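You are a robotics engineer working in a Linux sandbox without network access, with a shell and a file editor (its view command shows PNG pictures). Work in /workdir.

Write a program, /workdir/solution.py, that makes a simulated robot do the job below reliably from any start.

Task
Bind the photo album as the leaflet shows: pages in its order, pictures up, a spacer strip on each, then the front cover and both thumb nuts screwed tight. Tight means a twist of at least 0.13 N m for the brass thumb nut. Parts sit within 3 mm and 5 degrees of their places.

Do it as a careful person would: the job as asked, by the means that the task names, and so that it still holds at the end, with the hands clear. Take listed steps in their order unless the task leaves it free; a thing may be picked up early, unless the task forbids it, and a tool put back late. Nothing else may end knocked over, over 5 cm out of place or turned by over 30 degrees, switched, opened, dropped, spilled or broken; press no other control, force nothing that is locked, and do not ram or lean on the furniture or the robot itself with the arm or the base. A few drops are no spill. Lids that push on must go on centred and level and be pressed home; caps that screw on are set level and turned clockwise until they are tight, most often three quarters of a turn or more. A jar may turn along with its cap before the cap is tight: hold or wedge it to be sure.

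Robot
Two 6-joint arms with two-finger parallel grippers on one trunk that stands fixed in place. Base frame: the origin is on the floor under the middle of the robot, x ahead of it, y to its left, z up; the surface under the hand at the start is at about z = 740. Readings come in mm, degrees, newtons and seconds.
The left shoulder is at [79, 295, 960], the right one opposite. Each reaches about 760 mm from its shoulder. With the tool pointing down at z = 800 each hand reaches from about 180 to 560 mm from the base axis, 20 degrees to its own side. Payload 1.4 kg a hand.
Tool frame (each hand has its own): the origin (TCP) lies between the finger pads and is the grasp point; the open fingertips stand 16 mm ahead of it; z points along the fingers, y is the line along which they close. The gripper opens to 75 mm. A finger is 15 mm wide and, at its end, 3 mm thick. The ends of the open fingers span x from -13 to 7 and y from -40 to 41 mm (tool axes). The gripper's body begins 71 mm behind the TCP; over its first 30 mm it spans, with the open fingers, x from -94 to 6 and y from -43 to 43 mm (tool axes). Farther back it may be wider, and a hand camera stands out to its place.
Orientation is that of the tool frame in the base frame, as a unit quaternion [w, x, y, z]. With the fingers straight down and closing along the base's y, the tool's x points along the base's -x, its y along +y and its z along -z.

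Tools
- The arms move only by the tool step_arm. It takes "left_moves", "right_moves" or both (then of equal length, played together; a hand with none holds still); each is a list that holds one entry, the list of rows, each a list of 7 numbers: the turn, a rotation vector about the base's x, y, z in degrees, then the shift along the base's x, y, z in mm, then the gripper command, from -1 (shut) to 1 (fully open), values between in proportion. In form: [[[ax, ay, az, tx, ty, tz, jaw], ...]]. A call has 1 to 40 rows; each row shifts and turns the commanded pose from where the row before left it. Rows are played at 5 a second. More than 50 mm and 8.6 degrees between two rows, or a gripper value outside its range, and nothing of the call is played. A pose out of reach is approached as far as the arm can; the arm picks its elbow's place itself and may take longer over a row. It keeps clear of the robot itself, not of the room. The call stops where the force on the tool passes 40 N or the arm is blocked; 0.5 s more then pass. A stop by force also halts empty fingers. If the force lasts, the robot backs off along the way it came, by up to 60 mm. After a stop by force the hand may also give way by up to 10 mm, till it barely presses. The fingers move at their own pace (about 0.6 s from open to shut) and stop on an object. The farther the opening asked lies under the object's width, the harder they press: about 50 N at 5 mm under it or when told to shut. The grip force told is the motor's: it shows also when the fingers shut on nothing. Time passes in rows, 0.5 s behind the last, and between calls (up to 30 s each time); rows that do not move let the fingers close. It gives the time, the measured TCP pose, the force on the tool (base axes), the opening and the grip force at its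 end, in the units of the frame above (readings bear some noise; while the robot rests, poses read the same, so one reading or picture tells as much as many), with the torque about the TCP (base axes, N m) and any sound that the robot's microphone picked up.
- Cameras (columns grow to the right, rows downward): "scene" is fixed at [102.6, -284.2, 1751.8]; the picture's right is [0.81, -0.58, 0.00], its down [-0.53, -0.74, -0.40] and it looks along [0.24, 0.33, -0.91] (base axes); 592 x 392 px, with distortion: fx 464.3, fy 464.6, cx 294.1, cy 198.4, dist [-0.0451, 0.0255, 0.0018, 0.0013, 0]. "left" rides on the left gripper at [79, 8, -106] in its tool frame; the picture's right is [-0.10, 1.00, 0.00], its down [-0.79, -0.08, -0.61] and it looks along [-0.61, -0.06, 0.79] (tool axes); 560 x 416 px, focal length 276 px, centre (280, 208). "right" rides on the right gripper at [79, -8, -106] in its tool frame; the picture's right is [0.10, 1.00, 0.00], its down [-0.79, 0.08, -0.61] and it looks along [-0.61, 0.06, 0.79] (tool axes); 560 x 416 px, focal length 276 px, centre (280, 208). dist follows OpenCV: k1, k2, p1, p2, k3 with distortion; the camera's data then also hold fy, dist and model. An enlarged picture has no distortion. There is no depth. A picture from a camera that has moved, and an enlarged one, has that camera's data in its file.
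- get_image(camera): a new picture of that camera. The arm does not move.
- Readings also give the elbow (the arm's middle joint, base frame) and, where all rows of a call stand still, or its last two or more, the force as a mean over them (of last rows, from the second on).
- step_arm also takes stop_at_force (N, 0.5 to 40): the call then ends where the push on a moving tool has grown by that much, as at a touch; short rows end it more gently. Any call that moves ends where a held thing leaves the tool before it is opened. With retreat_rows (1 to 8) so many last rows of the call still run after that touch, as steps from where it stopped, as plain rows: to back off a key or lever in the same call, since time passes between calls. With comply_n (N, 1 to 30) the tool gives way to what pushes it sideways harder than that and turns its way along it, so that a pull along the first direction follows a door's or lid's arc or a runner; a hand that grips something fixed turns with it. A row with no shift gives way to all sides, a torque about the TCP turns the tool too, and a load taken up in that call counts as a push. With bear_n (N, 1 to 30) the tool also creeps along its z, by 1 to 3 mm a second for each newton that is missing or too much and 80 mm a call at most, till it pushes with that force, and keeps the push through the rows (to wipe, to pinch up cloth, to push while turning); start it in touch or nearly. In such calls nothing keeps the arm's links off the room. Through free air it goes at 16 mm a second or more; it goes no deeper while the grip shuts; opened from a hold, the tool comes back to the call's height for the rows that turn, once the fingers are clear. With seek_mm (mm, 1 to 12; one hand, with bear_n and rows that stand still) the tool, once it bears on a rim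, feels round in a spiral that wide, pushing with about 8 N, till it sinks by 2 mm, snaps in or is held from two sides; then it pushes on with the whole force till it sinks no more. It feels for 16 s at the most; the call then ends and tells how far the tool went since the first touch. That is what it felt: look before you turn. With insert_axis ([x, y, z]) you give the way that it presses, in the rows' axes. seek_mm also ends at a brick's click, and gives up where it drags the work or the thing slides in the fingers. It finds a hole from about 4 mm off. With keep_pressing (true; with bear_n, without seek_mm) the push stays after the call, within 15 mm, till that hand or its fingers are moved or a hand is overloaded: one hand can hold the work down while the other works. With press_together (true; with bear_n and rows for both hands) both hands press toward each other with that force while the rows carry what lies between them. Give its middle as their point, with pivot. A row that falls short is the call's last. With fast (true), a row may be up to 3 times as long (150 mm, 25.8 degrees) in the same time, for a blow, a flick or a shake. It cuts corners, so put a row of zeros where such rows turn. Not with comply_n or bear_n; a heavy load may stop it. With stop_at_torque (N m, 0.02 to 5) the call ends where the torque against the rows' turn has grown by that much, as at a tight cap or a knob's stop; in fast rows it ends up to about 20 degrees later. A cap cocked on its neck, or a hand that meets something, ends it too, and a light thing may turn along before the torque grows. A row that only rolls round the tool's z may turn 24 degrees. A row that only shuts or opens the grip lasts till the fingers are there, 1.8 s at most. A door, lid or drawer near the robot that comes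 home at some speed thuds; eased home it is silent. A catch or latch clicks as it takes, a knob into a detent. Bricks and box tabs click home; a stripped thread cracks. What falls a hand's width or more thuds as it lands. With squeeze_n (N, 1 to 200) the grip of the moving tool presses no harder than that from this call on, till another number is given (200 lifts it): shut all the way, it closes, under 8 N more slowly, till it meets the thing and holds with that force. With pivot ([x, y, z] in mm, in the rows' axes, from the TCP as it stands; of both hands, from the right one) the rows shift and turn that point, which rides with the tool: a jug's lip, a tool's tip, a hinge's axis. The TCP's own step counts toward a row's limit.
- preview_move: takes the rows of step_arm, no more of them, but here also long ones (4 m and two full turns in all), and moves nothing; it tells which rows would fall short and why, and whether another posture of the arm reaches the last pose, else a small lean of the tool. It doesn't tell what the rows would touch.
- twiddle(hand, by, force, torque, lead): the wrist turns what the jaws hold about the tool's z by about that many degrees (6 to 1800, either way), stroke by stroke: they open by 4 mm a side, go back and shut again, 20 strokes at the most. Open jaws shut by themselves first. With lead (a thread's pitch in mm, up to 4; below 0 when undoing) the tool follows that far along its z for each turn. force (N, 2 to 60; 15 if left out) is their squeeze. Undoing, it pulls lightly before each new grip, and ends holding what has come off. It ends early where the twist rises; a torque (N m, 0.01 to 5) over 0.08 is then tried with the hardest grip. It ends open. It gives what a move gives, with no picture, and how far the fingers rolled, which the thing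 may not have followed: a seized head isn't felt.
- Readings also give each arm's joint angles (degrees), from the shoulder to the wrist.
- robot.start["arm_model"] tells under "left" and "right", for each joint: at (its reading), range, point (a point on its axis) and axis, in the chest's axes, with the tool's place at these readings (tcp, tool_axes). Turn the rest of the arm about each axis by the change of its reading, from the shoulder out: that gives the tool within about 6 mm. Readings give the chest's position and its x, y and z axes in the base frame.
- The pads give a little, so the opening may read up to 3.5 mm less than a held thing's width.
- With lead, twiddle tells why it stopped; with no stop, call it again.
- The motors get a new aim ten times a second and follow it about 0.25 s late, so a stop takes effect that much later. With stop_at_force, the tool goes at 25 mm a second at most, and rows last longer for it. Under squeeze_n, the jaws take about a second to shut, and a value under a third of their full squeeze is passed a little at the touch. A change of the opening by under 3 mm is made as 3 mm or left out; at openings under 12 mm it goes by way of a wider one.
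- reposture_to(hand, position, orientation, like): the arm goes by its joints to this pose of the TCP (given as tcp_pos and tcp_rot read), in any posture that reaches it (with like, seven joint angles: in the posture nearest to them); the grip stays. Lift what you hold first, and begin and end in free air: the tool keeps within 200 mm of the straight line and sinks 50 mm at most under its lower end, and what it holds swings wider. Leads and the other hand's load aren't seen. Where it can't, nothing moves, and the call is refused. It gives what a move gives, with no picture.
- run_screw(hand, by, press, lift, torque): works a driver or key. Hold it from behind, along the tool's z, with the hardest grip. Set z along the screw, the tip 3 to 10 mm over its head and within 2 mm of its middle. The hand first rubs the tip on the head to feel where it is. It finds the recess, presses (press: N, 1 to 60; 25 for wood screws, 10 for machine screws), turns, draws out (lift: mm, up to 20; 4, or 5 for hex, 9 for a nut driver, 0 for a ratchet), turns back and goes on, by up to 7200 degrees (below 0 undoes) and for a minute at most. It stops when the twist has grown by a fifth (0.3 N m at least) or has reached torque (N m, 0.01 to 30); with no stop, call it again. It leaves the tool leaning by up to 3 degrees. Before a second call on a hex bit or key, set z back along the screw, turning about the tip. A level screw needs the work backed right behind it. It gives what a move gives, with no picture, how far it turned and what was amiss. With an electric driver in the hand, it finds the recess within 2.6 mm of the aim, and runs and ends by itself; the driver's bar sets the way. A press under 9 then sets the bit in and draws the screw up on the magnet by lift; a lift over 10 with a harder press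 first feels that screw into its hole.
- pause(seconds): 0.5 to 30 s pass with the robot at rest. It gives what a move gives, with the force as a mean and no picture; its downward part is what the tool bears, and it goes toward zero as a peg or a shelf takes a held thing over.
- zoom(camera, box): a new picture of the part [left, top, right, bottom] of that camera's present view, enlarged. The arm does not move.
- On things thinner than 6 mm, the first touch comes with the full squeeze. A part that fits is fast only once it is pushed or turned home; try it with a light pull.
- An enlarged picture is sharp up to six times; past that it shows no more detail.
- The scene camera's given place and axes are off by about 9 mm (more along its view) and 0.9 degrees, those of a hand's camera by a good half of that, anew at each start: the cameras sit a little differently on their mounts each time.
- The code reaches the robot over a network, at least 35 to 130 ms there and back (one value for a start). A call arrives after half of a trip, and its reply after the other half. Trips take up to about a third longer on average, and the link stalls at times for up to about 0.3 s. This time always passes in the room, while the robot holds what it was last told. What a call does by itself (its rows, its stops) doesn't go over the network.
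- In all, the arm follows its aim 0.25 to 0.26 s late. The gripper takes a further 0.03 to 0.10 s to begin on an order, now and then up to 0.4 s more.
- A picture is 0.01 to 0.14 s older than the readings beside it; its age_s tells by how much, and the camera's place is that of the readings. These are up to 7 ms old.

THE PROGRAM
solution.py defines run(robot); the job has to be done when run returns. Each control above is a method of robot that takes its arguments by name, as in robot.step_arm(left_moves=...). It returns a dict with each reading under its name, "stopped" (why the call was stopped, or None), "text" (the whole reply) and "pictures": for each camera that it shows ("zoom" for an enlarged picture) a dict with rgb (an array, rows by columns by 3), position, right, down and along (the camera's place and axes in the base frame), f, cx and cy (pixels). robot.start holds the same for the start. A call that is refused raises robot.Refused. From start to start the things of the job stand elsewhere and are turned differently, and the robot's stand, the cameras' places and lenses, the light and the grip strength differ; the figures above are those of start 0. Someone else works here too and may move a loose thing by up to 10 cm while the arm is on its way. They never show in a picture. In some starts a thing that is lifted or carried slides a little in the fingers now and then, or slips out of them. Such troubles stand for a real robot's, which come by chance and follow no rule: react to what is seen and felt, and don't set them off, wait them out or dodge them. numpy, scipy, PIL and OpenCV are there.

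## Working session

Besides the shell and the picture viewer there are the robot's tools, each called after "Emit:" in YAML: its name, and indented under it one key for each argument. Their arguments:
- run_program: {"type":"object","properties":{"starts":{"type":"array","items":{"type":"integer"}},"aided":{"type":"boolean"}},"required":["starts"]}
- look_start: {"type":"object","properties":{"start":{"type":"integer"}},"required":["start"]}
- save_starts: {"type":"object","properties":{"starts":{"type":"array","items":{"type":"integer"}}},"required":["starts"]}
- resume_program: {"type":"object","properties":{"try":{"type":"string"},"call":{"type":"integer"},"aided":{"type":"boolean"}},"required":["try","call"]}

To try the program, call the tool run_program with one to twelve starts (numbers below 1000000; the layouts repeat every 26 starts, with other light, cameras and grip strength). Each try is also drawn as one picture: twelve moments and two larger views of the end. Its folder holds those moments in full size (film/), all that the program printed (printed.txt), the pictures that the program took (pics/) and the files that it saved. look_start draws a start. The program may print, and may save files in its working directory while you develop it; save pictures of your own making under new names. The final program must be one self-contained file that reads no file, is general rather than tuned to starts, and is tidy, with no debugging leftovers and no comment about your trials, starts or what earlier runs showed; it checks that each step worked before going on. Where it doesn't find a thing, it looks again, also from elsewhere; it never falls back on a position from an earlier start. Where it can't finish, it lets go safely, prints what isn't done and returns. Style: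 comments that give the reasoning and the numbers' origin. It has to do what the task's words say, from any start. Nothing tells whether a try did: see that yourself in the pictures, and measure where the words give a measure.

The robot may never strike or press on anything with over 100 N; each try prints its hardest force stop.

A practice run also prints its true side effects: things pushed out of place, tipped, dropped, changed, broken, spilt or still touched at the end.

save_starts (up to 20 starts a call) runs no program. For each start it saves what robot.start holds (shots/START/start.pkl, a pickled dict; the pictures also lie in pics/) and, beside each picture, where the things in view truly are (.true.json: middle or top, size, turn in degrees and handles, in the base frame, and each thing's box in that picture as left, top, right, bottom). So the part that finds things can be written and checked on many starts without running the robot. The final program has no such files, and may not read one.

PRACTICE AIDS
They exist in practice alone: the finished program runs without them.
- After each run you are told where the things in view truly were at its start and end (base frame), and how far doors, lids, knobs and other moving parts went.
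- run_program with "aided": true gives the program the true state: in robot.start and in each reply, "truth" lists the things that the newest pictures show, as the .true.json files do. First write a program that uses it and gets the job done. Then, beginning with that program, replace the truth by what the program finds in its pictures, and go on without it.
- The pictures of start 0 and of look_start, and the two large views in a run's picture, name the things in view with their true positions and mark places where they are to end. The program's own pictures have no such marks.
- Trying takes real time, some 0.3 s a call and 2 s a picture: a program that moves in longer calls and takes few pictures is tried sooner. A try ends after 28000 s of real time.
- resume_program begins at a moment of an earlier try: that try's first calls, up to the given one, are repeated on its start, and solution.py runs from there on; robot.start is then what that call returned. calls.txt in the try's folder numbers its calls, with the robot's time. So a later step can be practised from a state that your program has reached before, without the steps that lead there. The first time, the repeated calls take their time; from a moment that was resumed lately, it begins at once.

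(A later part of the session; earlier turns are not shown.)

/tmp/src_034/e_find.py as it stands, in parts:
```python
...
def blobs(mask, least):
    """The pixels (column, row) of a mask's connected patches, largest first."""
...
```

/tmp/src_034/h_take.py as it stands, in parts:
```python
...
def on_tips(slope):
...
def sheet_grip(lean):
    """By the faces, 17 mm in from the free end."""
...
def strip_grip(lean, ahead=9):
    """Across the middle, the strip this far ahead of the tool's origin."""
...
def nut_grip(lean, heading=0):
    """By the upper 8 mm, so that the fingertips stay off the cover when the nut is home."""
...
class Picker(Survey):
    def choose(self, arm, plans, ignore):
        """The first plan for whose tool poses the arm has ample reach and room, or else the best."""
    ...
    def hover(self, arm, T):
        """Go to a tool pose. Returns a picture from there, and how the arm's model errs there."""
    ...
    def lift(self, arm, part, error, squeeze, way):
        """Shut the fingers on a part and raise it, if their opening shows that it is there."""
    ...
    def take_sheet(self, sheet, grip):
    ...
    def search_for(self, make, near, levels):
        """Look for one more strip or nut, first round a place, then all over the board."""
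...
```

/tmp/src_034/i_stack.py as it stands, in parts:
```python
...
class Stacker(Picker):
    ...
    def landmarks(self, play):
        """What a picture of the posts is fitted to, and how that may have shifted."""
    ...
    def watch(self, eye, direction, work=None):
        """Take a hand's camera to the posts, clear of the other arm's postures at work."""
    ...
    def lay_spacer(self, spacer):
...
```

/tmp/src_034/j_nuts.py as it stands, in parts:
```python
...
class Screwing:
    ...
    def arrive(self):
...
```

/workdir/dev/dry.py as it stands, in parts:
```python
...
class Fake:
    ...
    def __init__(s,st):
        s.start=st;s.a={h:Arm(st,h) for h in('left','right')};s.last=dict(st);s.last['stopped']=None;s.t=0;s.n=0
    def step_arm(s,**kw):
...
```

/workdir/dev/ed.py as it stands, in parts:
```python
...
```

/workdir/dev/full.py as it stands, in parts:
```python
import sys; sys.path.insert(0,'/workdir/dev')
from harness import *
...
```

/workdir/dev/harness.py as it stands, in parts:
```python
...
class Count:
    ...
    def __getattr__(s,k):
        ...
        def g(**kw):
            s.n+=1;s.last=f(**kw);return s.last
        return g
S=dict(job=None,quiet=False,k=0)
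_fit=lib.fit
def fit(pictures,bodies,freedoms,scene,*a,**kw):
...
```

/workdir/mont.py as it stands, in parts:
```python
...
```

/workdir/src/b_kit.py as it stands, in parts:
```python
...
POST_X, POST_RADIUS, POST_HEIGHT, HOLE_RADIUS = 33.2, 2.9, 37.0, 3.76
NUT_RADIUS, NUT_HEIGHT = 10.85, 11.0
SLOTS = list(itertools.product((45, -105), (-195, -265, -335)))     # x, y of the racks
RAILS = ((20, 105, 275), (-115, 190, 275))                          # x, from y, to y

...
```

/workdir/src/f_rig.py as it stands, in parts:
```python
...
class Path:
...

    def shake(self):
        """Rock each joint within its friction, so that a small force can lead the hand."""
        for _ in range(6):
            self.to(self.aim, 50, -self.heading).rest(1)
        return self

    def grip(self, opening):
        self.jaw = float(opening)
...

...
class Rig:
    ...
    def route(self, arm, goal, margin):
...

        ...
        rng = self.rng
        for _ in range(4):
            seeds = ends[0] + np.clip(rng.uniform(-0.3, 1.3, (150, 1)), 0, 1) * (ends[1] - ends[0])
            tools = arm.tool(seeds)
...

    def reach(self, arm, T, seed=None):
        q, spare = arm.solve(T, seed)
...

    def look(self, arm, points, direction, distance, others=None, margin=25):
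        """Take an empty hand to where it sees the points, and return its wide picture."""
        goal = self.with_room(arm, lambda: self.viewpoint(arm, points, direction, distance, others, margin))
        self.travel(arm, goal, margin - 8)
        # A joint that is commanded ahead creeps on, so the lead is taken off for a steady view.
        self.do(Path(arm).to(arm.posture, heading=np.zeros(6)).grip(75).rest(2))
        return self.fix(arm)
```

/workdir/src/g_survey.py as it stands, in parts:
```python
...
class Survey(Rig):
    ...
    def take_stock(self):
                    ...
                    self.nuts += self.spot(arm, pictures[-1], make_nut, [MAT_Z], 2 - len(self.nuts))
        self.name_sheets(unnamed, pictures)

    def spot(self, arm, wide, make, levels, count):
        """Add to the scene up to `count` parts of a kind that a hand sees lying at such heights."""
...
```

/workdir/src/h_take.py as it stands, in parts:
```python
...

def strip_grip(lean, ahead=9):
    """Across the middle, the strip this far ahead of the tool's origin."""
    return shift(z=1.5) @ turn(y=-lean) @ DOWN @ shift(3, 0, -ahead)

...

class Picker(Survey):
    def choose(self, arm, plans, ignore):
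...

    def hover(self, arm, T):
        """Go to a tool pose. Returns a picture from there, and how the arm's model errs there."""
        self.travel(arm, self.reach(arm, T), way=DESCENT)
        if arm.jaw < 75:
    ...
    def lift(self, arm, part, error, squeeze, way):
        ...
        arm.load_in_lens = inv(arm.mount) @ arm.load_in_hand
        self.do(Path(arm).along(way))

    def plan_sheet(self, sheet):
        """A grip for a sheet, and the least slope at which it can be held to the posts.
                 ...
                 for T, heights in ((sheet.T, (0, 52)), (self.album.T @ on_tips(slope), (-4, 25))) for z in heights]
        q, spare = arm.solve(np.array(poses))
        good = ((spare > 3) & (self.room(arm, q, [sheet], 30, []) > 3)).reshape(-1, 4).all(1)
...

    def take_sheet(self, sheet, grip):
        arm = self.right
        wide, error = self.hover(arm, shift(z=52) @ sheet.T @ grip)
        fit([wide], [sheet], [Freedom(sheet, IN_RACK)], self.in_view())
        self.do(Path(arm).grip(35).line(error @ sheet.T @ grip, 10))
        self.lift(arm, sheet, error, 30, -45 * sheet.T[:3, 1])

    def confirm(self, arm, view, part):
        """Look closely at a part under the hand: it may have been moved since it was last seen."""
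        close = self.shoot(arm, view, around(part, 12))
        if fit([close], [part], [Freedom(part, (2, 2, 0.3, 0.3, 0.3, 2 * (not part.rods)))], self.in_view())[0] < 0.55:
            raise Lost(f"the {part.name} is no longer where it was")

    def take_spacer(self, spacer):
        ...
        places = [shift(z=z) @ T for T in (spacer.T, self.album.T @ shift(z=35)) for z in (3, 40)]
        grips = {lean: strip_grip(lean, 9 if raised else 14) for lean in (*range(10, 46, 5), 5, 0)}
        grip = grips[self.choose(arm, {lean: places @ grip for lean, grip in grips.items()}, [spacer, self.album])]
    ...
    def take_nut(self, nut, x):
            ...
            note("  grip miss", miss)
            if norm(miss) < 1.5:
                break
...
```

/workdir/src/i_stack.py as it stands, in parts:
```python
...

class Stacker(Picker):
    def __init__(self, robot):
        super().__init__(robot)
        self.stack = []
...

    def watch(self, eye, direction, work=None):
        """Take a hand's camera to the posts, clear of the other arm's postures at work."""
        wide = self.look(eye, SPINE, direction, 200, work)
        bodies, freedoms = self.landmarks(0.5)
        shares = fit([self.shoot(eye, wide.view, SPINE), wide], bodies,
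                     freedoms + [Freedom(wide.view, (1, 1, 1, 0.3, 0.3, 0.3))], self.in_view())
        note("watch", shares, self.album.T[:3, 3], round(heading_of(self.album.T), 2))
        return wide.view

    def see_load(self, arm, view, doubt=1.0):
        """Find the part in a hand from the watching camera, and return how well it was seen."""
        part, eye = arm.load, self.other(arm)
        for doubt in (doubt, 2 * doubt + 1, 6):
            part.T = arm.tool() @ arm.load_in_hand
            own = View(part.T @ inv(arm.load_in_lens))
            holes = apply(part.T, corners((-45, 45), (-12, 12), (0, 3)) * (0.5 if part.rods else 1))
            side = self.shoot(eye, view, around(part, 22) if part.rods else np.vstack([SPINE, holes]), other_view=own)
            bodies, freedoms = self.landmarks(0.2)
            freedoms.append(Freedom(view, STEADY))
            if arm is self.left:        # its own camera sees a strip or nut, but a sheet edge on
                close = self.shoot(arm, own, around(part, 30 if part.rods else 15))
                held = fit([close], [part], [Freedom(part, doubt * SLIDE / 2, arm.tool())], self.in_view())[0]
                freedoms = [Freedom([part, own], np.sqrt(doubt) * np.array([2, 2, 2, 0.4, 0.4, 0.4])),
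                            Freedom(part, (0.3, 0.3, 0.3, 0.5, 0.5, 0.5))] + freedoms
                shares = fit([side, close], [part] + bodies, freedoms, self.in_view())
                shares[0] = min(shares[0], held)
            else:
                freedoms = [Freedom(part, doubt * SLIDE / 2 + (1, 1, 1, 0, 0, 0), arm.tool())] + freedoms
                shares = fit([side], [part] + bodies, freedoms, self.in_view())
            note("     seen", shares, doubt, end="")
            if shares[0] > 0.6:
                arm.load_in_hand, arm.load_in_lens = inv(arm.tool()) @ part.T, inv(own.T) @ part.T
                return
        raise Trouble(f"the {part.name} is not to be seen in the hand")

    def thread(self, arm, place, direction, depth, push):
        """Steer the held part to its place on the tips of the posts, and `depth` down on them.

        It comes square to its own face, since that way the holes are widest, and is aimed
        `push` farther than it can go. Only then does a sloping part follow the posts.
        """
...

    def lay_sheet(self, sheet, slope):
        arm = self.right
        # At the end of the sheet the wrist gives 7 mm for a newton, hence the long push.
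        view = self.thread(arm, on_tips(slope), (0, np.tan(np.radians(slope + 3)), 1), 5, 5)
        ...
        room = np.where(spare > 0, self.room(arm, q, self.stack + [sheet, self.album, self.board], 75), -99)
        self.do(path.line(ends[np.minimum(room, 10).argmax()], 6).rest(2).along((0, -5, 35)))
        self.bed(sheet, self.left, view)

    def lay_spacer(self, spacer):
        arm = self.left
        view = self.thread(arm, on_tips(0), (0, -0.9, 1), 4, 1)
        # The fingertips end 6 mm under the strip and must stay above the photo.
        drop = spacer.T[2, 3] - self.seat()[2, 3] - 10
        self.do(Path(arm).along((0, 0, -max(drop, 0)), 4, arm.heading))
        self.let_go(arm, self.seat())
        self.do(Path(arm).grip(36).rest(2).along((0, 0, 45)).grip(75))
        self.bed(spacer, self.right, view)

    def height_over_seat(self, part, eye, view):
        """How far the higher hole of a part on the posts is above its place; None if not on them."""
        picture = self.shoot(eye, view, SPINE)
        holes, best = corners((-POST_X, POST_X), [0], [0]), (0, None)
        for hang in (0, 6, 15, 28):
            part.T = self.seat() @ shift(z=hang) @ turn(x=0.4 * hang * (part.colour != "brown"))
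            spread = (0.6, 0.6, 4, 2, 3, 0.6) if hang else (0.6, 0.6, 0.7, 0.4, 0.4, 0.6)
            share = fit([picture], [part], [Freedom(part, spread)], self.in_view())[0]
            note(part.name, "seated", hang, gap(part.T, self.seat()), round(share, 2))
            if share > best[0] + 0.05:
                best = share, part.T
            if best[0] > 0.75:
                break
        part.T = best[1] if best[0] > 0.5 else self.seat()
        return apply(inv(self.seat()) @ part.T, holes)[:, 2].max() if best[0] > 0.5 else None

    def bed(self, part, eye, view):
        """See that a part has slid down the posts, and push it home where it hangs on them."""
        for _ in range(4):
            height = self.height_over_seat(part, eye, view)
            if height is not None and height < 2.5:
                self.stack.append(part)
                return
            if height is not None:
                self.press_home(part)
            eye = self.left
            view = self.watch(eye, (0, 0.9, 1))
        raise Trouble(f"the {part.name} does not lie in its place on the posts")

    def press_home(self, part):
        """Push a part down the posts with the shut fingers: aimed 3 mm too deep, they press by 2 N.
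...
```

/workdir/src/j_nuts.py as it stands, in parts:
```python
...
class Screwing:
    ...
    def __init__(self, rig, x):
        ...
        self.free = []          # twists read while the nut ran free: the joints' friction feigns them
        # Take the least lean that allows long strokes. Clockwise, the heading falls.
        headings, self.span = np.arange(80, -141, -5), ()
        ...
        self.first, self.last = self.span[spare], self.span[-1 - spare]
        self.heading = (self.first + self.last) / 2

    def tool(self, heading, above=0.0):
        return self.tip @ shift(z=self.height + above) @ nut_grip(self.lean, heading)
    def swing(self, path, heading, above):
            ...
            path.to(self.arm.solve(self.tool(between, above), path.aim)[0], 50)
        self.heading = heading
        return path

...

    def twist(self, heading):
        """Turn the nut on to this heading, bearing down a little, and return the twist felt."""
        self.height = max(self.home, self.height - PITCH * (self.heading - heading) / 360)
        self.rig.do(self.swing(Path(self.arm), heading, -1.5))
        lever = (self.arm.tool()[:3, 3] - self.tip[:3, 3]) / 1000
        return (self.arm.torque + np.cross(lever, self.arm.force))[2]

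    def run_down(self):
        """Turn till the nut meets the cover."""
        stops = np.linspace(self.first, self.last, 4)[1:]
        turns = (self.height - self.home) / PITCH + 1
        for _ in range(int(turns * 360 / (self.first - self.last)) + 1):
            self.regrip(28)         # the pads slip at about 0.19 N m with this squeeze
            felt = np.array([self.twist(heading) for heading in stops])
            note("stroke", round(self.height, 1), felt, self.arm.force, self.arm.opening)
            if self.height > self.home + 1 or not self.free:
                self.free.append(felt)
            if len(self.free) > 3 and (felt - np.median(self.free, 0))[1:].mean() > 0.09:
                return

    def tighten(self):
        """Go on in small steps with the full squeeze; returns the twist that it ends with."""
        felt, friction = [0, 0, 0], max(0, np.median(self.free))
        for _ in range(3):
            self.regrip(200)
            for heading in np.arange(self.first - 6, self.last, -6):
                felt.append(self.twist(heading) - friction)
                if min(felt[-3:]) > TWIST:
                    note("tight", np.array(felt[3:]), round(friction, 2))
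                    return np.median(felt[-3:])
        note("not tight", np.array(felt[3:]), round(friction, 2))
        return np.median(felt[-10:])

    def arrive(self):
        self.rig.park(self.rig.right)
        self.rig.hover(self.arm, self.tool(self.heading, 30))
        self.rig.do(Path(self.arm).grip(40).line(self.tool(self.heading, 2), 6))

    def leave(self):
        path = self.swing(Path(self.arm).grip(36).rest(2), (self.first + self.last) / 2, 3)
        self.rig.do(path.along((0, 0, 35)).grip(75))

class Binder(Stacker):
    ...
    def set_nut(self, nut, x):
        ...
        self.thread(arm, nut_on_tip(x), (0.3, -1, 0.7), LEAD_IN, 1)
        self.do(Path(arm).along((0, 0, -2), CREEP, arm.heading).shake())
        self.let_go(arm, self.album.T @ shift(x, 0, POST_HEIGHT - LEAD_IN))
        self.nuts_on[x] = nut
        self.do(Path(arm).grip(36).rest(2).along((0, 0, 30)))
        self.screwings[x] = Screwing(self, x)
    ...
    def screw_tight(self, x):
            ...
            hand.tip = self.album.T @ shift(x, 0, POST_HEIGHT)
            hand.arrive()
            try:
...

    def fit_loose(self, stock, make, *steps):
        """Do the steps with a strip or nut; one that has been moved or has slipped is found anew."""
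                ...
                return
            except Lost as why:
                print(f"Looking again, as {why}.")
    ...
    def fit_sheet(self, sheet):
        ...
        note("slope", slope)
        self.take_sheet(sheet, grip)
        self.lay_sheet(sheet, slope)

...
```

```bash
cd /workdir; cat runs/041_start36/log.txt; dev/L 034_start28 | awk '/^== 10/{f=1} /^== 11/{f=0} f' | sed -E 's/ seen \[[^]]*\] [0-9.]+//g' | head -32
```

```text
0 1 1.5 rms [1.34 0.64 1.74]
[[ 1.4 -2.   1.4 -0.8 -0.8  1.4 -0.3 -0.7  1.3 -0.3  2.3 -1.7]
 [ 0.1 -1.   0.2  1.6 -0.8 -0.4 -0.2  0.2 -0.3  0.1  0.4 -0.4]
 [-0.8  0.7 -2.9 -1.   0.8  0.8  0.3 -1.1  0.9 -2.2  3.2 -2.7]]
5 1 0.7 rms [1.27 1.06 3.39]
[[-1.6  0.9 -0.7  0.9 -1.7  1.9 -2.1  1.5  0.2  0.8  0.7 -0.5]
 [ 1.  -1.   0.7  1.2  0.1 -1.1  0.6 -1.1  1.  -1.1  1.8 -1.2]
 [-5.3  4.8 -4.5  0.3  0.4  1.5 -4.8  5.8 -2.5  0.4  0.4 -0.9]]
0 0.7 1.5 rms [1.03 0.61 2.53]
[[-0.8  0.5 -1.5  0.1 -0.1 -0.5 -0.3  1.9 -1.9  0.4  1.4  0.1]
 [ 1.1 -1.   0.7  0.4  0.3 -0.1 -0.2 -0.7  0.7 -0.6 -0.1 -0.3]
 [-3.9  3.2 -3.2 -1.6 -0.6 -1.9  1.8  3.4 -3.9 -0.6  2.   0.2]]
5 0.7 0.7 rms [1.5  0.84 2.54]
[[ 0.3 -0.1  1.5 -1.9 -0.5  2.4 -3.2  1.6 -0.3 -1.   1.1 -0.2]
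 [ 0.4 -0.8 -0.8  1.5  0.2 -1.   0.9 -1.   0.8  0.   0.8 -0.8]
 [-1.2  1.5  0.7 -5.4  2.5  0.7 -3.7  3.  -2.8 -1.9  1.8  0.5]]
== 10 the front cover 353
slope 16
opening front cover 2.3
watch [.94 .9 .88] [.53 63.31 785.] .16
 miss [.43 1.09 -. -.32 -.16 .05]
 miss [-.24 .72 -.52 -.08 .01 -.15]
 miss [-.19 -1. -.2 -.12 -.03 .06]
 miss [1.1 .2 1.07 -.01 -.13 -.01]
 miss [.26 -.18 -.03 -.09 .11 -.]
 down [.26 1.14 3.91 .23 1.8 5.6] [.02 .18] [-.3 -1.3 2.4]
 down [.33 1.34 3.96 .3 2.01 5.74] [.19 .34] [-1.1 -.5 1.8]
 down [.29 1.44 3.9 .25 2.16 5.84] [.31 .47] [-1.2 . 2.9]
 down [.25 1.53 4.02 .21 2.29 6.14] [.36 .51] [-.7 -.1 2.7]
 miss [-.62 1.33 1.99 -.04 .11 .26]
 miss [.25 -.61 .57 .25 .24 -.01]
 down [.02 .95 4.62 -.02 1.71 6.53] [-.36 -.16] [-.7 .6 2.5]
 down [.06 1.21 4.57 .03 1.97 6.52] [-.1 .1] [-1.3 -.2 2.7]
 down [.07 1.29 4.59 .02 2.11 6.73] [-.03 .17] [-1.6 -.8 3.7]
 down [.11 1.44 4.64 .07 2.28 6.7] [.11 .35] [-1.6 . 2.8]
 miss [.24 -.42 .95 -.02 -.11 -.17]
 down [-.13 1.12 5.04 -.18 2.07 7.32] [-.32 -.03] [-2.2 .6 3.2]
 down [-.1 1.3 5.06 -.15 2.29 7.27] [-.15 .2] [-1.6 -.6 3.3]
 down [-.09 1.57 5.03 -.13 2.57 7.2] [.13 .48] [-1. .1 3.]
 down [-.04 1.7 5.02 -.09 2.74 7.27] [.25 .63] [-2.1 -.6 3.6]
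 miss [.69 1.15 1.4 .22 -.2 .06]
 miss [-.29 -1.01 1.35 .05 -.12 -.06]
 miss [-.45 -.25 1.51 .04 -.61 .01]
 down [-.59 1.8 5.16 -.64 3. 7.47] [.31 .83] [-1.3 .6 3.]
 miss [2.8 .28 -.51 -.07 .42 -.35]
 miss [-1.21 .61 1.58 .14 -.27 .15]
 miss [2.57 -.63 1.18 -.08 .22 -.3]
 miss [-1.53 -.14 1.74 .33 -.61 .36]
```

```bash
cd /workdir; ls runs/034_start28/o | awk -F_ '$1>358 && $1<380' | tr '\n' ' '; ls runs/034_start28/film; sed -n '376p;420p' runs/034_start28/calls.txt; python mont.py v/a.png 3 0.6 runs/034_start28/o/0361_*a.jpg runs/034_start28/o/0374_*a.jpg runs/034_start28/o/0376_*a.jpg
```

```text
0361_204a.jpg 0362_205a.jpg 0362_205b.jpg 0364_206a.jpg 0366_207a.jpg 0368_208a.jpg 0370_209a.jpg 0372_210a.jpg 0374_211a.jpg 0376_212a.jpg 0378_213a.jpg 00_0s.png
01_51s.png
02_102s.png
03_178s.png
04_288s.png
05_470s.png
06_734s.png
07_910s.png
08_1120s.png
09_1390s.png
10_1718s.png
11_2082s.png
376 956.0 s zoom
420 1034.9 s zoom
```

View /workdir/v/a.png

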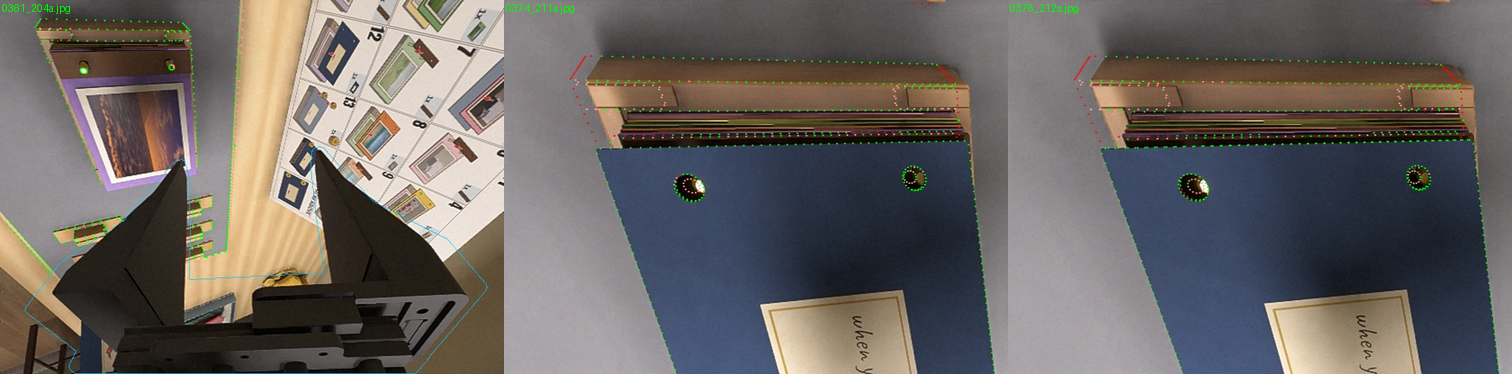

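```bash
cd /workdir; for n in 361_left 362_zoom 364_zoom 366_zoom 374_zoom 420_zoom; do python -c "
import json;d=json.load(open('runs/034_start28/pics/$n.json'));print('$n',d['position'],d['along'],d['f'],d.get('age_s'))"; done; awk '$1>=361 && $1<=368' runs/034_start28/fits.txt | sed -E 's/ +/ /g' | cut -c1-250; python mont.py v/a.png 3 0.6 runs/034_start28/o/0362_*a.jpg runs/034_start28/o/0364_*a.jpg runs/034_start28/o/0366_*a.jpg
```

```text
366_zoom [546.0, -81.4, 988.1] [0.0807, 0.4224, -0.9028] 871.2 0.041
374_zoom [546.0, -81.4, 988.0] [0.0803, 0.4228, -0.9027] 873.7 0.021
420_zoom [527.6, 192.0, 1050.4] [0.3763, -0.7029, -0.6037] 691.6 0.032
361 204 ['board', 'back cover'] [0.95 0.73] [-2.23 1.37 -0.07 -0.01 -0.11 0.03]
362 205 ['board', 'back cover', 'spacer strip'] [0.94 0.9 0.88] [-0.01 -0.05 0. 0. 0. -0.02] [ 0.11 -0.05 0.02 0. 0. 0.04] [-0.07 0. 0.4 0.01 -0.03 -0.01]
364 206 ['front cover', 'board', 'back cover', 'spacer strip'] [0.75 0.02 0.76 0.23] [ 2.5 0.44 3.29 0.55 -0.16 0.09] [-0. -0.11 0. 0. 0. -0.01] [-0.01 -0.13 0.01 -0. -0.01 -0.09] [-0.02 0.29 -0.14 0.05 0. 0. ]
366 207 ['front cover', 'board', 'back cover', 'spacer strip'] [0.96 0.5 0.88 0.8 ] [-0.08 1.71 -0.91 -0.17 0.1 0.02] [-0.01 -0.04 0. 0. 0. -0.05] [-0.01 0.11 -0.04 -0. -0.01 -0.13] [ 0.01 0.89 -0.17 0.14 0. 0.01]
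368 208 ['front cover', 'board', 'back cover', 'spacer strip'] [0.95 0.48 0.83 0.71] [ 0.2 -0.15 0.03 -0.09 0.07 0. ] [-0. 0.04 0. 0. 0. 0. ] [-0.01 0.08 -0.01 -0. 0. 0.02] [ 0. 0.07 -0.01 0.02 -0. -0. ]Traceback (most recent call last):
  File "<string>", line 2, in <module>
    import json;d=json.load(open('runs/034_start28/pics/361_left.json'));print('361_left',d['position'],d['along'],d['f'],d.get('age_s'))
                            ~~~~^^^^^^^^^^^^^^^^^^^^^^^^^^^^^^^^^^^^^^^
FileNotFoundError: [Errno 2] No such file or directory: 'runs/034_start28/pics/361_left.json'
Traceback (most recent call last):
  File "<string>", line 2, in <module>
    import json;d=json.load(open('runs/034_start28/pics/362_zoom.json'));print('362_zoom',d['position'],d['along'],d['f'],d.get('age_s'))
                            ~~~~^^^^^^^^^^^^^^^^^^^^^^^^^^^^^^^^^^^^^^^
FileNotFoundError: [Errno 2] No such file or directory: 'runs/034_start28/pics/362_zoom.json'
Traceback (most recent call last):
  File "<string>", line 2, in <module>
    import json;d=json.load(open('runs/034_start28/pics/364_zoom.json'));print('364_zoom',d['position'],d['along'],d['f'],d.get('age_s'))
                            ~~~~^^^^^^^^^^^^^^^^^^^^^^^^^^^^^^^^^^^^^^^
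FileNotFoundError: [Errno 2] No such file or directory: 'runs/034_start28/pics/364_zoom.json'
```

View /workdir/v/a.png

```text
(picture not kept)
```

```bash
cd /workdir; cat > /tmp/e.py <<'E'
import sys; sys.path.insert(0,'/workdir/dev')
from ed import *
sub('g','''        self.name_sheets(unnamed, pictures)
''','''        self.name_sheets(unnamed, pictures)
        self.taught = True
''')
sub('f','''    def reach(self, arm, T''','''    def insist(self, arm, deeds):
        """Try one way after another to do something; after a mishap the hand is raised first."""
        for deed in deeds[:-1]:
            try:
                return deed()
            except Lost:
                raise
            except Trouble as why:
                print(f"Trying again, as {why}.")
                self.play(Path(arm).along((0, 0, 25), 5))
        return deeds[-1]()

    def reach(self, arm, T''')
cut('f','    def look(',None,'''    def look(self, arm, points, direction, distance, others=None, margin=25):
        """Take an empty hand to where it sees the points, and return its wide picture."""
        def go():
            goal = self.with_room(arm, lambda: self.viewpoint(arm, points, direction, distance, others, margin))
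            self.travel(arm, goal, margin - 8)
            # A joint that is commanded ahead creeps on, so the lead is taken off for a steady view.
            self.do(Path(arm).to(arm.posture, heading=np.zeros(6)).grip(75).rest(2))

        self.insist(arm, [go] * 3)
        return self.fix(arm)
''')
# ---- taking
sub('h','''def strip_grip(lean, ahead=9):''','''def strip_grip(lean, ahead):''')
sub('h','shift(3, 0, -ahead)','shift(1, 0, -ahead)')
sub('h','9 if raised else 14','11.5 if raised else 14')
sub('h','''class Picker(Survey):''','''def in_slot(sheet):
    """A sheet's pose when stood upright in its slot, where it cannot jam, and its way out.

    From the farther racks that way slants toward the robot, so the elbow need not straighten.
    """
    middle = apply(sheet.T, (0, 0, sheet.thickness / 2))
    return pose(middle, turn(x=-90)) @ shift(z=-sheet.thickness / 2), np.array([-16 * (middle[0] > 0), 0, 48])


class Picker(Survey):''')
cut('h','        self.do(Path(arm).along(way))\n\n    def plan_sheet','    def plan_sheet','''        if self.play(Path(arm).along(way, 8)) and arm.tool()[2, 3] < arm.taken_at[2, 3] + 12:
            self.let_go(arm, inv(error) @ arm.taken_at @ arm.load_in_hand)
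            self.do(Path(arm).grip(min(75, arm.opening + 25)).rest(2).along(way))
            raise Trouble(f"the {part.name} does not come up")

    def let_go(self, arm, place):
        part, arm.load = arm.load, None
        part.T = place
        self.scene.append(part)

''')
cut('h','        arm = self.right\n        plans','        q, spare = arm.solve(np.array(poses))','''        arm, (upright, out) = self.right, in_slot(sheet)
        plans = [(sheet_grip(lean), slope) for slope in range(16, 35) for lean in (22, 16, 28, 34, 40)]
        poses = [T @ grip for grip, slope in plans for T in
                 (upright, pose(out) @ upright, *(shift(z=z) @ self.album.T @ on_tips(slope) for z in (-4, 25)))]
''')
cut('h','    def take_sheet','    def confirm','''    def take_sheet(self, sheet, grip):
        arm, (upright, out) = self.right, in_slot(sheet)
        wide, error = self.hover(arm, pose(out) @ upright @ grip, -out / 4)
        share = fit([wide], [sheet], [Freedom(sheet, IN_RACK)], self.in_view())[0]
        note("in rack", round(share, 2), gap(sheet.T, upright))
        if share < 0.4:
            raise Trouble(f"the {sheet.name} is not to be seen in its rack")
        sheet.T = in_slot(sheet)[0]
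        self.do(Path(arm).grip(38).line(error @ sheet.T @ grip, 7).rest(1))
        self.lift(arm, sheet, error, 30, out)

''')
sub('h','def hover(self, arm, T):','def hover(self, arm, T, way=DESCENT):')
sub('h','self.travel(arm, self.reach(arm, T), way=DESCENT)','self.travel(arm, self.reach(arm, T), way=way)')
sub('h','''        for _ in range(4):
            view = View(inv(error)''','''        for near_enough in (1.5, 1.5, 1.8, 2.1, 2.4, 2.7, 3):
            view = View(inv(error)''')
sub('h','if norm(miss) < 1.5:','if norm(miss) < near_enough:')
# ---- stacking
sub('b','NUT_RADIUS, NUT_HEIGHT = 10.85, 11.0\n','NUT_RADIUS, NUT_HEIGHT = 10.85, 11.0\nTHREAD = 9.7        # the length of the posts\' thread; they are a little thicker below it\n')
sub('i','''

class Stacker(Picker):''','''SHAKEN = (1, 1, 1, 0.3, 0.3, 0.3)           # and one placed by a wide picture alone
ASIDE = np.array([(0, 0, 0), (-0.4, 0, 0.3), (0.4, 0, 0.3), (0, 0, 0)])     # other sides to watch from


class Stacker(Picker):''')
cut('i','    def watch(','    def lay_sheet','''    def watch(self, eye, direction, work=None):
        """Take a hand's camera to the posts, clear of the other arm's postures at work."""
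        wide = self.look(eye, SPINE, direction, 200 if eye is self.left else 230, work)
        bodies, freedoms = self.landmarks(0.5)
        shares = fit([self.shoot(eye, wide.view, SPINE), wide], bodies,
                     freedoms + [Freedom(wide.view, SHAKEN)], self.in_view())
        note("watch", shares, self.album.T[:3, 3], round(heading_of(self.album.T), 2), (wide.view.T[:3, 3] - SPINE.mean(0)).round())
        return wide.view

    def see_load(self, arm, view, doubt=1.0):
        """Find the part in a hand from the watching camera; returns whether it was seen well."""
        part, eye, play = arm.load, self.other(arm), STEADY
        for doubt in (doubt, 2 * doubt + 1, 6):
            part.T = arm.tool() @ arm.load_in_hand
            own = View(part.T @ inv(arm.load_in_lens))
            holes = apply(part.T, corners((-45, 45), (-12, 12), (0, 3)) * (0.5 if part.rods else 1))
            side = self.shoot(eye, view, np.vstack([SPINE, holes]), other_view=own)
            bodies, freedoms = self.landmarks(0.2)
            freedoms.append(Freedom(view, play))
            if arm is self.left:        # its own camera sees a strip or nut, but a sheet edge on
                close = self.shoot(arm, own, around(part, 30 if part.rods else 15))
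                held = fit([close], [part], [Freedom(part, doubt * SLIDE / 2, arm.tool())], self.in_view())[0]
                freedoms = [Freedom([part, own], np.sqrt(doubt) * np.array([2, 2, 2, 0.4, 0.4, 0.4])),
                            Freedom(part, (0.3, 0.3, 0.3, 0.5, 0.5, 0.5))] + freedoms
                shares = fit([side, close], [part] + bodies, freedoms, self.in_view())
                shares[0] = min(shares[0], held)
            else:
                freedoms = [Freedom(part, doubt * SLIDE / 2 + (1, 1, 1, 0, 0, 0), arm.tool())] + freedoms
                shares = fit([side], [part] + bodies, freedoms, self.in_view())
            note("     seen", shares, doubt, end="")
            if shares[:2].min() > 0.6:
                arm.load_in_hand, arm.load_in_lens = inv(arm.tool()) @ part.T, inv(own.T) @ part.T
                return True
            if shares[1] <= 0.6:        # the board does not fit: it or the camera has shifted
                view.T, play = self.fix(eye).view.T, SHAKEN
        part.T = arm.tool() @ arm.load_in_hand
        return False

    def offsets(self, part, place):
        """How far a part's holes are from a place on the album, in that place's axes."""
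        holes = np.array([[*hole, 0] for hole in part.holes] or [[0, 0, 0]])
        return apply(inv(self.album.T @ place) @ part.T, holes) - holes

    def thread(self, arm, place, direction, depth, push):
        """Get the held part onto the posts, watched from that direction or, failing that, another."""
        return self.insist(arm, [partial(self.steer, arm, place, direction + aside, depth, push) for aside in ASIDE])

    def steer(self, arm, place, direction, depth, push):
        """Steer the held part to its place on the tips of the posts, and `depth` down on them.

        It comes square to its own face, since that way the holes are widest, and is aimed
        `push` farther than it can go. Only then does a sloping part follow the posts.
        """
        part, eye = arm.load, self.other(arm)
        axes = (self.album.T @ place)[:3, :3]
        up, goal = axes[:, 2], -depth * axes[2]
        deep_enough = 3.5 if part.rods else 2.5
        offsets = partial(self.offsets, part, place)

        def above(height):  # the leaning left hand slides outward where it bears on a tip, so it aims short
            return self.album.T @ place @ shift(-0.25 * (arm is self.left), 0, height)

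        def see(doubt=1.0):
            if not self.see_load(arm, view, doubt):
                raise Trouble(f"the {part.name} is not to be seen well in the hand")

        work = [self.reach(arm, above(height) @ inv(arm.load_in_hand)) for height in (-4, -20 * (arm is self.left), 22)]
        view = self.watch(eye, direction, work)
        self.travel(arm, work[-1], way=-12 * up)
        see(2)
        note(" in hand", apply(arm.mount @ arm.load_in_lens, (0, 0, part.thickness / 2)), end="")
        held = inv(arm.tool(arm.aim)) @ part.T
        for attempt in range(16):
            self.do(Path(arm).run_up(self.reach(arm, above(5) @ inv(held), arm.aim), -12 * up))
            see()
            # Part of a small miss is chance, so only part of it is corrected.
            miss = gap(inv(above(5)) @ part.T, np.eye(4))
            held = held @ motion(miss * (1 if attempt == 0 or norm(miss[:3]) > 3 else 0.6))
            note(" miss", miss)
            if norm(offsets()[:, :2]).max() > 0.8 + 0.04 * attempt or norm(miss[3:5]) > 2:
                continue
            onto = -offsets().mean(0) * (0, 0, 1) - (0, 0, push)
            onward = goal - offsets().mean(0) * (0, 1, 0)
            self.do(Path(arm).along(axes @ onto, CREEP, arm.heading).along(axes @ onward, CREEP, arm.heading).rest(1))
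            for nudge in range(4):
                see()
                upright = offsets() @ axes.T
                note(" down", upright.ravel(), offsets()[:, 1], arm.force)
                if upright[:, 2].max() < -deep_enough and norm(upright[:, :2]).max() < 1.8:
                    return view
                if nudge == 3 or norm(upright[:, :2]).max() > (1.9 if part.rods else 3):
                    break
                # It rests on a tip: draw it toward the middle.
                toward = np.clip(goal - offsets().mean(0), -1, 1)
                self.do(Path(arm).along(axes @ toward, CREEP, arm.heading).rest(3))
            self.do(Path(arm).along((depth + push + 9) * up, 3))
        raise Trouble(f"the {part.name} does not go onto the posts")

''')
cut('i','    def lay_spacer',None,'''    def lay_spacer(self, spacer):
        arm, tips = self.left, on_tips(0)
        view = self.thread(arm, tips, (0, -0.9, 1), 4, 1)
        # Off centre, the strip catches on the small step where the thread ends.
        self.do(Path(arm).along((0, 0, -THREAD - 3) - self.offsets(spacer, tips).mean(0), CREEP, arm.heading).rest(1))
        for _ in range(6):
            if not self.see_load(arm, view):
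                break
            offsets = self.offsets(spacer, tips)
            note(" sink", offsets.ravel())
            if offsets[:, 2].max() < -THREAD - 1:
                # The fingertips end 5 mm under the strip and must stay above the photo.
                drop = spacer.T[2, 3] - self.seat()[2, 3] - 10
                self.do(Path(arm).along((0, 0, -max(drop, 0)), 3, arm.heading))
                break
            self.do(Path(arm).along((*-2.5 * unit(offsets.mean(0)[:2]), -0.7), CREEP).rest(2))
        self.let_go(arm, self.seat())
        self.play(Path(arm).grip(32).rest(2).along((0, 0, 45)).grip(75))
        self.bed(spacer, self.right, view)

    def height_over_seat(self, part, eye, view):
        """How far the higher hole of a part on the posts is above its place; None if not on them."""
        picture, seat = self.shoot(eye, view, SPINE), self.seat()
        on_step = POST_HEIGHT - THREAD - (seat - self.album.T)[2, 3]
        best = 0.5, None
        for hang, loose in ((0, False), (on_step, False), (6, True), (15, True), (28, True)):
            if loose and best[0] > 0.75:
                break
            part.T = seat @ shift(z=hang) @ turn(x=0.4 * hang * (part.colour != "brown"))
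            spread = (0.6, 0.6, 4, 2, 3, 0.6) if loose else (0.6, 0.6, 0.7, 0.4, 0.4, 0.6)
            share = fit([picture], [part], [Freedom(part, spread)], self.in_view())[0]
            note(part.name, "seated", round(hang), gap(part.T, seat), round(share, 2))
            if share > best[0] + 0.05 * loose:
                best = share, part.T
        part.T = seat if best[1] is None else best[1]
        return None if best[1] is None else self.offsets(part, inv(self.album.T) @ seat)[:, 2].max()

    def bed(self, part, eye, view):
        """See that a part has slid down the posts, and push it home where it hangs on them."""
        for aside in (*ASIDE, *ASIDE):
            height = self.height_over_seat(part, eye, view)
            if height is not None and height < 2.3:
                self.stack.append(part)
                return
            note("! hangs", height)
            if height is not None:
                self.insist(self.left, [partial(self.press_home, part)] * 2)
            eye = self.left
            view = self.watch(eye, (0, 0.9, 1) + aside)
        raise Trouble(f"the {part.name} does not lie in its place on the posts")

    def press_home(self, part):
        """Push a part down the posts with the shut fingers: aimed 3 mm too deep, they press by 2 N.

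        In case it rests on the thread's step, they first draw it toward the middle, then every way.
        """
        arm, seat = self.left, self.seat() @ shift(x=-6, z=part.thickness - 4.5)
        top = shift(z=part.T[2, 3] - self.seat()[2, 3]) @ seat
        places = [seat, shift(z=50) @ seat]
        grip = strip_grip(self.choose(arm, {lean: places @ strip_grip(lean, 17) for lean in LEANS}, self.scene), 17)
        over = self.album.T @ shift(x=-6, z=POST_HEIGHT + 12) @ grip
        _, error = self.hover(arm, over)
        path = Path(arm).grip(0).rest(4).line(error @ top @ grip, 3)
        x, y = -unit(self.offsets(part, np.eye(4)).mean(0)[:2])
        for dx, dy in ((x, y), (0, 0), (-y, x), (y, -x), (0, 0), (-x, -y), (0, 0)):
            path.line(error @ top @ shift(9 * dx, 5 * dy) @ grip, 2)      # the soft wrist takes up most of it
        self.do(path.line(error @ seat @ grip, 3).rest(2).line(error @ over).grip(75))
''')
sub('i','        self.do(path.line(ends[np.minimum','        self.play(path.line(ends[np.minimum')
cut('f','    def shake','    def grip','')
# ---- nuts
sub('j','''        self.heading = (self.first + self.last) / 2

''','''        self.middle = (self.first + self.last) / 2

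    @property
    def heading(self):
        return heading_of(inv(self.tip) @ self.arm.tool(self.arm.aim) @ inv(nut_grip(self.lean)))

''')
sub('j','''        self.heading = heading
        return path''','''        return path''')
cut('j','    def twist','    def arrive','''    def twist(self, heading):
        """Turn the nut on to this heading, bearing down a little, and return the twist felt.

        None if the move was cut short, as it is when the pads slip far round a nut that stands.
        """
        self.height = max(self.home, self.height - PITCH * (self.heading - heading) / 360)
        if self.rig.play(self.swing(Path(self.arm), heading, -1.5)):
            return None
        lever = (self.arm.tool()[:3, 3] - self.tip[:3, 3]) / 1000
        return (self.arm.torque + np.cross(lever, self.arm.force))[2]

    def stroke(self, squeeze, headings):
        """Take a new hold and turn through the headings, yielding the twist at each."""
        self.regrip(squeeze)
        return itertools.takewhile(lambda felt: felt is not None, map(self.twist, headings))

    def run_down(self):
        """Turn till the nut meets the cover."""
        stops = np.linspace(self.first, self.last, 4)[1:]
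        turns = (self.height - self.home) / PITCH + 1
        for _ in range(int(turns * 360 / (self.first - self.last)) + 1):
            felt = np.array(list(self.stroke(28, stops)))       # so the pads slip at about 0.19 N m
            note("stroke", round(self.height, 1), felt, self.arm.force, self.arm.opening)
            if len(felt) < len(stops):
                return
            if self.height > self.home + 1 or not self.free:
                self.free.append(felt)
            if len(self.free) > 3 and (felt - np.median(self.free, 0))[1:].mean() > 0.09:
                return

    def tighten(self):
        """Go on in small steps with the full squeeze; returns the twist that it ends with."""
        felt, friction = [0, 0, 0], max(0, np.median(self.free or 0.07))
        for _ in range(3):
            for twist in self.stroke(200, np.arange(self.first - 6, self.last, -6)):
                felt.append(twist - friction)
                if min(felt[-3:]) > TWIST:
                    note("tight", np.array(felt[3:]), round(friction, 2))
                    return np.median(felt[-3:])
        note("not tight", np.array(felt[3:]), round(friction, 2))
        return np.median(felt[-10:])

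''')
sub('j','self.tool(self.heading, 30)','self.tool(self.middle, 30)')
sub('j','self.tool(self.heading, 2)','self.tool(self.middle, 2)')
sub('j','(self.first + self.last) / 2, 3)','self.middle, 3)')
sub('j','''        self.do(Path(arm).along((0, 0, -2), CREEP, arm.heading).shake())
''','')
sub('j','        self.do(Path(arm).grip(36).rest(2).along((0, 0, 30)))','        self.play(Path(arm).grip(36).rest(2).along((0, 0, 30)))')
sub('j','        self.rig.do(path.along((0, 0, 35)).grip(75))','''        self.rig.play(path.along((0, 0, 35)).grip(75))

    def work(self):
        """Come to the nut, turn it down and tight, and leave. Returns the last twist."""
        self.arrive()
        try:
            if self.height > self.home + 1:
                self.run_down()
            return self.tighten()
        finally:
            self.leave()''')
cut('j','            hand.arrive()','            space = ','''            twist = self.insist(self.left, [hand.work] * 3)
''')
sub('j','''        for _ in range(4):
            hand.tip''','''        for _ in range(6):
            hand.tip''')
sub('j','        self.take_sheet(sheet, grip)\n','        self.insist(self.right, [partial(self.take_sheet, sheet, grip)] * 3)\n')
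cut('j','    def fit_loose','            except Lost','''    def fit_loose(self, stock, make, take, put):
        """Take a strip or nut and put it on; one that has been moved or has slipped is found anew."""
        levels = [RAIL_Z, MAT_Z, self.seat()[2, 3] + 2]
        part = stock.pop(0) if stock else self.search_for(make, TRAY.mean(0), levels)
        for _ in range(6):
            try:
                self.insist(self.left, [partial(take, part)] * 3)
                return put(part)
''')
sub('/workdir/dev/dry.py',"s.last['stopped']=None;","s.last['stopped']=None;s.last['text']='';")
sub('/workdir/dev/harness.py',"s.n+=1;s.last=f(**kw);return s.last","""s.n+=1;s.last=f(**kw)
            for l in s.last['text'].splitlines():
                if 'sound' in l or 'heard' in l:print('! call',s.n,l[:120])
            return s.last""")
E
python /tmp/e.py && (python dev/dry.py 0 3 1 4 15 > /tmp/d1 2>&1 & python dev/dry.py 19 8 5 2 21 > /tmp/d2 2>&1; wait; cat /tmp/d1 /tmp/d2 | cut -c1-420)
```

```text
  park r 3  strokes 14 65 -120  park r 2  strokes 14 60 -120  park r 1  strokes 14 65 -120  park l 0  park r 0
 0 [435.  45.   0.] 575 18.1
  park r 3  strokes 14 65 -115  park r 2  strokes 14 65 -115  park r 1  strokes 14 65 -115  park l 0  park r 0
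 3 [435.  95.   0.] 561 20.9
  park r 3  strokes 20 40 -95  park r 2  strokes 14 60 -120  park r 1  strokes 20 40 -95  park l 0  park r 0
 1 [485.  -5.   0.] 576 19.2
  park r 3  strokes 14 70 -115  park r 2  strokes 14 65 -120  park r 1  strokes 14 70 -115  park l 0  park r 0
 4 [485.  45.   0.] 564 18.4
  park r 3  strokes 14 70 -115  park r 2  strokes 14 65 -115  park r 1  strokes 14 70 -115  park l 0  park r 0
 15 [485.  95.   0.] 557 17.9
  park r 3  strokes 14 70 -110  park r 2  strokes 14 70 -115  park r 1  strokes 14 70 -110  park l 0  park r 0
 19 [485. 145.   0.] 561 18.0
  park r 3  strokes 44 25 -85  park r 2  strokes 38 40 -105  park r 1  strokes 44 25 -85  park l 0  park r 0
 8 [535. -55.   0.] 590 19.9
  park r 3  strokes 38 30 -85  park r 2  strokes 14 55 -110  park r 1  strokes 38 30 -85  park l 0  park r 0
 5 [535.  -5.   0.] 581 19.4
  park r 3  strokes 44 50 -90  park r 2  strokes 14 65 -120  park r 1  strokes 44 50 -90  park l 0  park r 0
 2 [535.  45.   0.] 587 18.8
  park r 3  strokes 38 55 -90  park r 2  strokes 14 70 -115  park r 1  strokes 38 55 -90  park l 0  park r 0
 21 [535.  95.   0.] 582 18.0
```

```bash
cd /workdir; cat > /tmp/a.py <<'E'
import sys; sys.path.insert(0,'/workdir/dev')
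from dry import *
import builtins;print=builtins.print
class R: start=None; Refused=Exception
for s in (28,31,32):
    d=pickle.load(open(f'/workdir/runs/034_start{s}/12.pkl','rb'))[0];h=d['screwings'][POST_X];print(s,h.lean,h.first,h.last)
for s in (1,8,5,2,21):
    j=make(s,Binder);arm=j.left;H=np.arange(80,-141,-5)
    for x in (POST_X,-POST_X):
        out=[]
        for lean in LEANS:
            q,sp=arm.solve(np.array([j.album.T@shift(x,0,37+z)@nut_grip(lean,h) for z in(-10.5,8) for h in H]))
            ro=j.room(arm,q,[j.album],40,[])>10
            out.append([int(((sp>t)&ro).reshape(2,-1).all(0).sum()*5-5) for t in (5,3.5)])
        print(s,x,out)
E
python /tmp/a.py
```

```text
28 26 50 -90
31 44 45 -95
32 20 50 -90
1 33.2 [[75, 125], [135, 150], [145, 155], [155, 155], [155, 155], [155, 155]]
1 -33.2 [[220, 220], [215, 215], [205, 210], [200, 205], [190, 195], [185, 185]]
8 33.2 [[-5, -5], [-5, -5], [-5, -5], [70, 80], [90, 100], [110, 110]]
8 -33.2 [[-5, -5], [105, 120], [130, 140], [140, 145], [145, 150], [145, 150]]
5 33.2 [[-5, -5], [-5, -5], [70, 80], [100, 110], [115, 120], [120, 130]]
5 -33.2 [[165, 200], [170, 185], [170, 175], [165, 175], [165, 170], [165, 165]]
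2 33.2 [[-5, -5], [60, 80], [110, 120], [125, 130], [130, 140], [140, 140]]
2 -33.2 [[215, 215], [210, 210], [195, 200], [185, 190], [180, 185], [175, 175]]
21 33.2 [[-5, 40], [110, 130], [130, 140], [140, 150], [145, 150], [150, 150]]
21 -33.2 [[205, 210], [205, 205], [200, 205], [195, 200], [185, 190], [185, 185]]
```

```bash
cd /workdir; cat > /tmp/e.py <<'E'
import sys; sys.path.insert(0,'/workdir/dev')
from ed import *
cut('j','        # Take the least lean','        self.middle = ','''        # Weigh long strokes against a small lean. Clockwise, the heading falls.
        headings, spans = np.arange(80, -141, -5), {}
        for lean in LEANS:
            q, spare = self.arm.solve(np.array([self.tip @ shift(z=z) @ nut_grip(lean, heading)
                                                for z in (self.home, 8) for heading in headings]))
            roomy = rig.room(self.arm, q, [*rig.stack, *rig.nuts_on.values(), rig.album], 40, []) > 10
            for run in blobs(((spare > 4) & roomy).reshape(2, -1).all(0)[None], 8)[:1]:
                spans[lean] = headings[run[:, 0]]
        if not spans:
            raise Trouble("there is no room to turn a thumb nut")
        self.lean = max(spans, key=lambda lean: min(np.ptp(spans[lean]), 150) - 2.2 * lean)
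        span = spans[self.lean]
        extra = max(0, len(span) - 37) // 2         # half a turn is enough
        self.first, self.last = span[extra], span[-1 - extra]
''')
E
python /tmp/e.py && python dev/dry.py 8 2 | cut -c1-200; cp dev/full.py solution.py
```

```text
  park r 3  strokes 38 20 -80  park r 2  strokes 26 35 -100  park r 1  strokes 38 20 -80  park l 0  park r 0
 8 [535. -55.   0.] 584 18.8
  park r 3  strokes 32 45 -85  park r 2  strokes 14 65 -120  park r 1  strokes 32 45 -85  park l 0  park r 0
 2 [535.  45.   0.] 580 17.9
```

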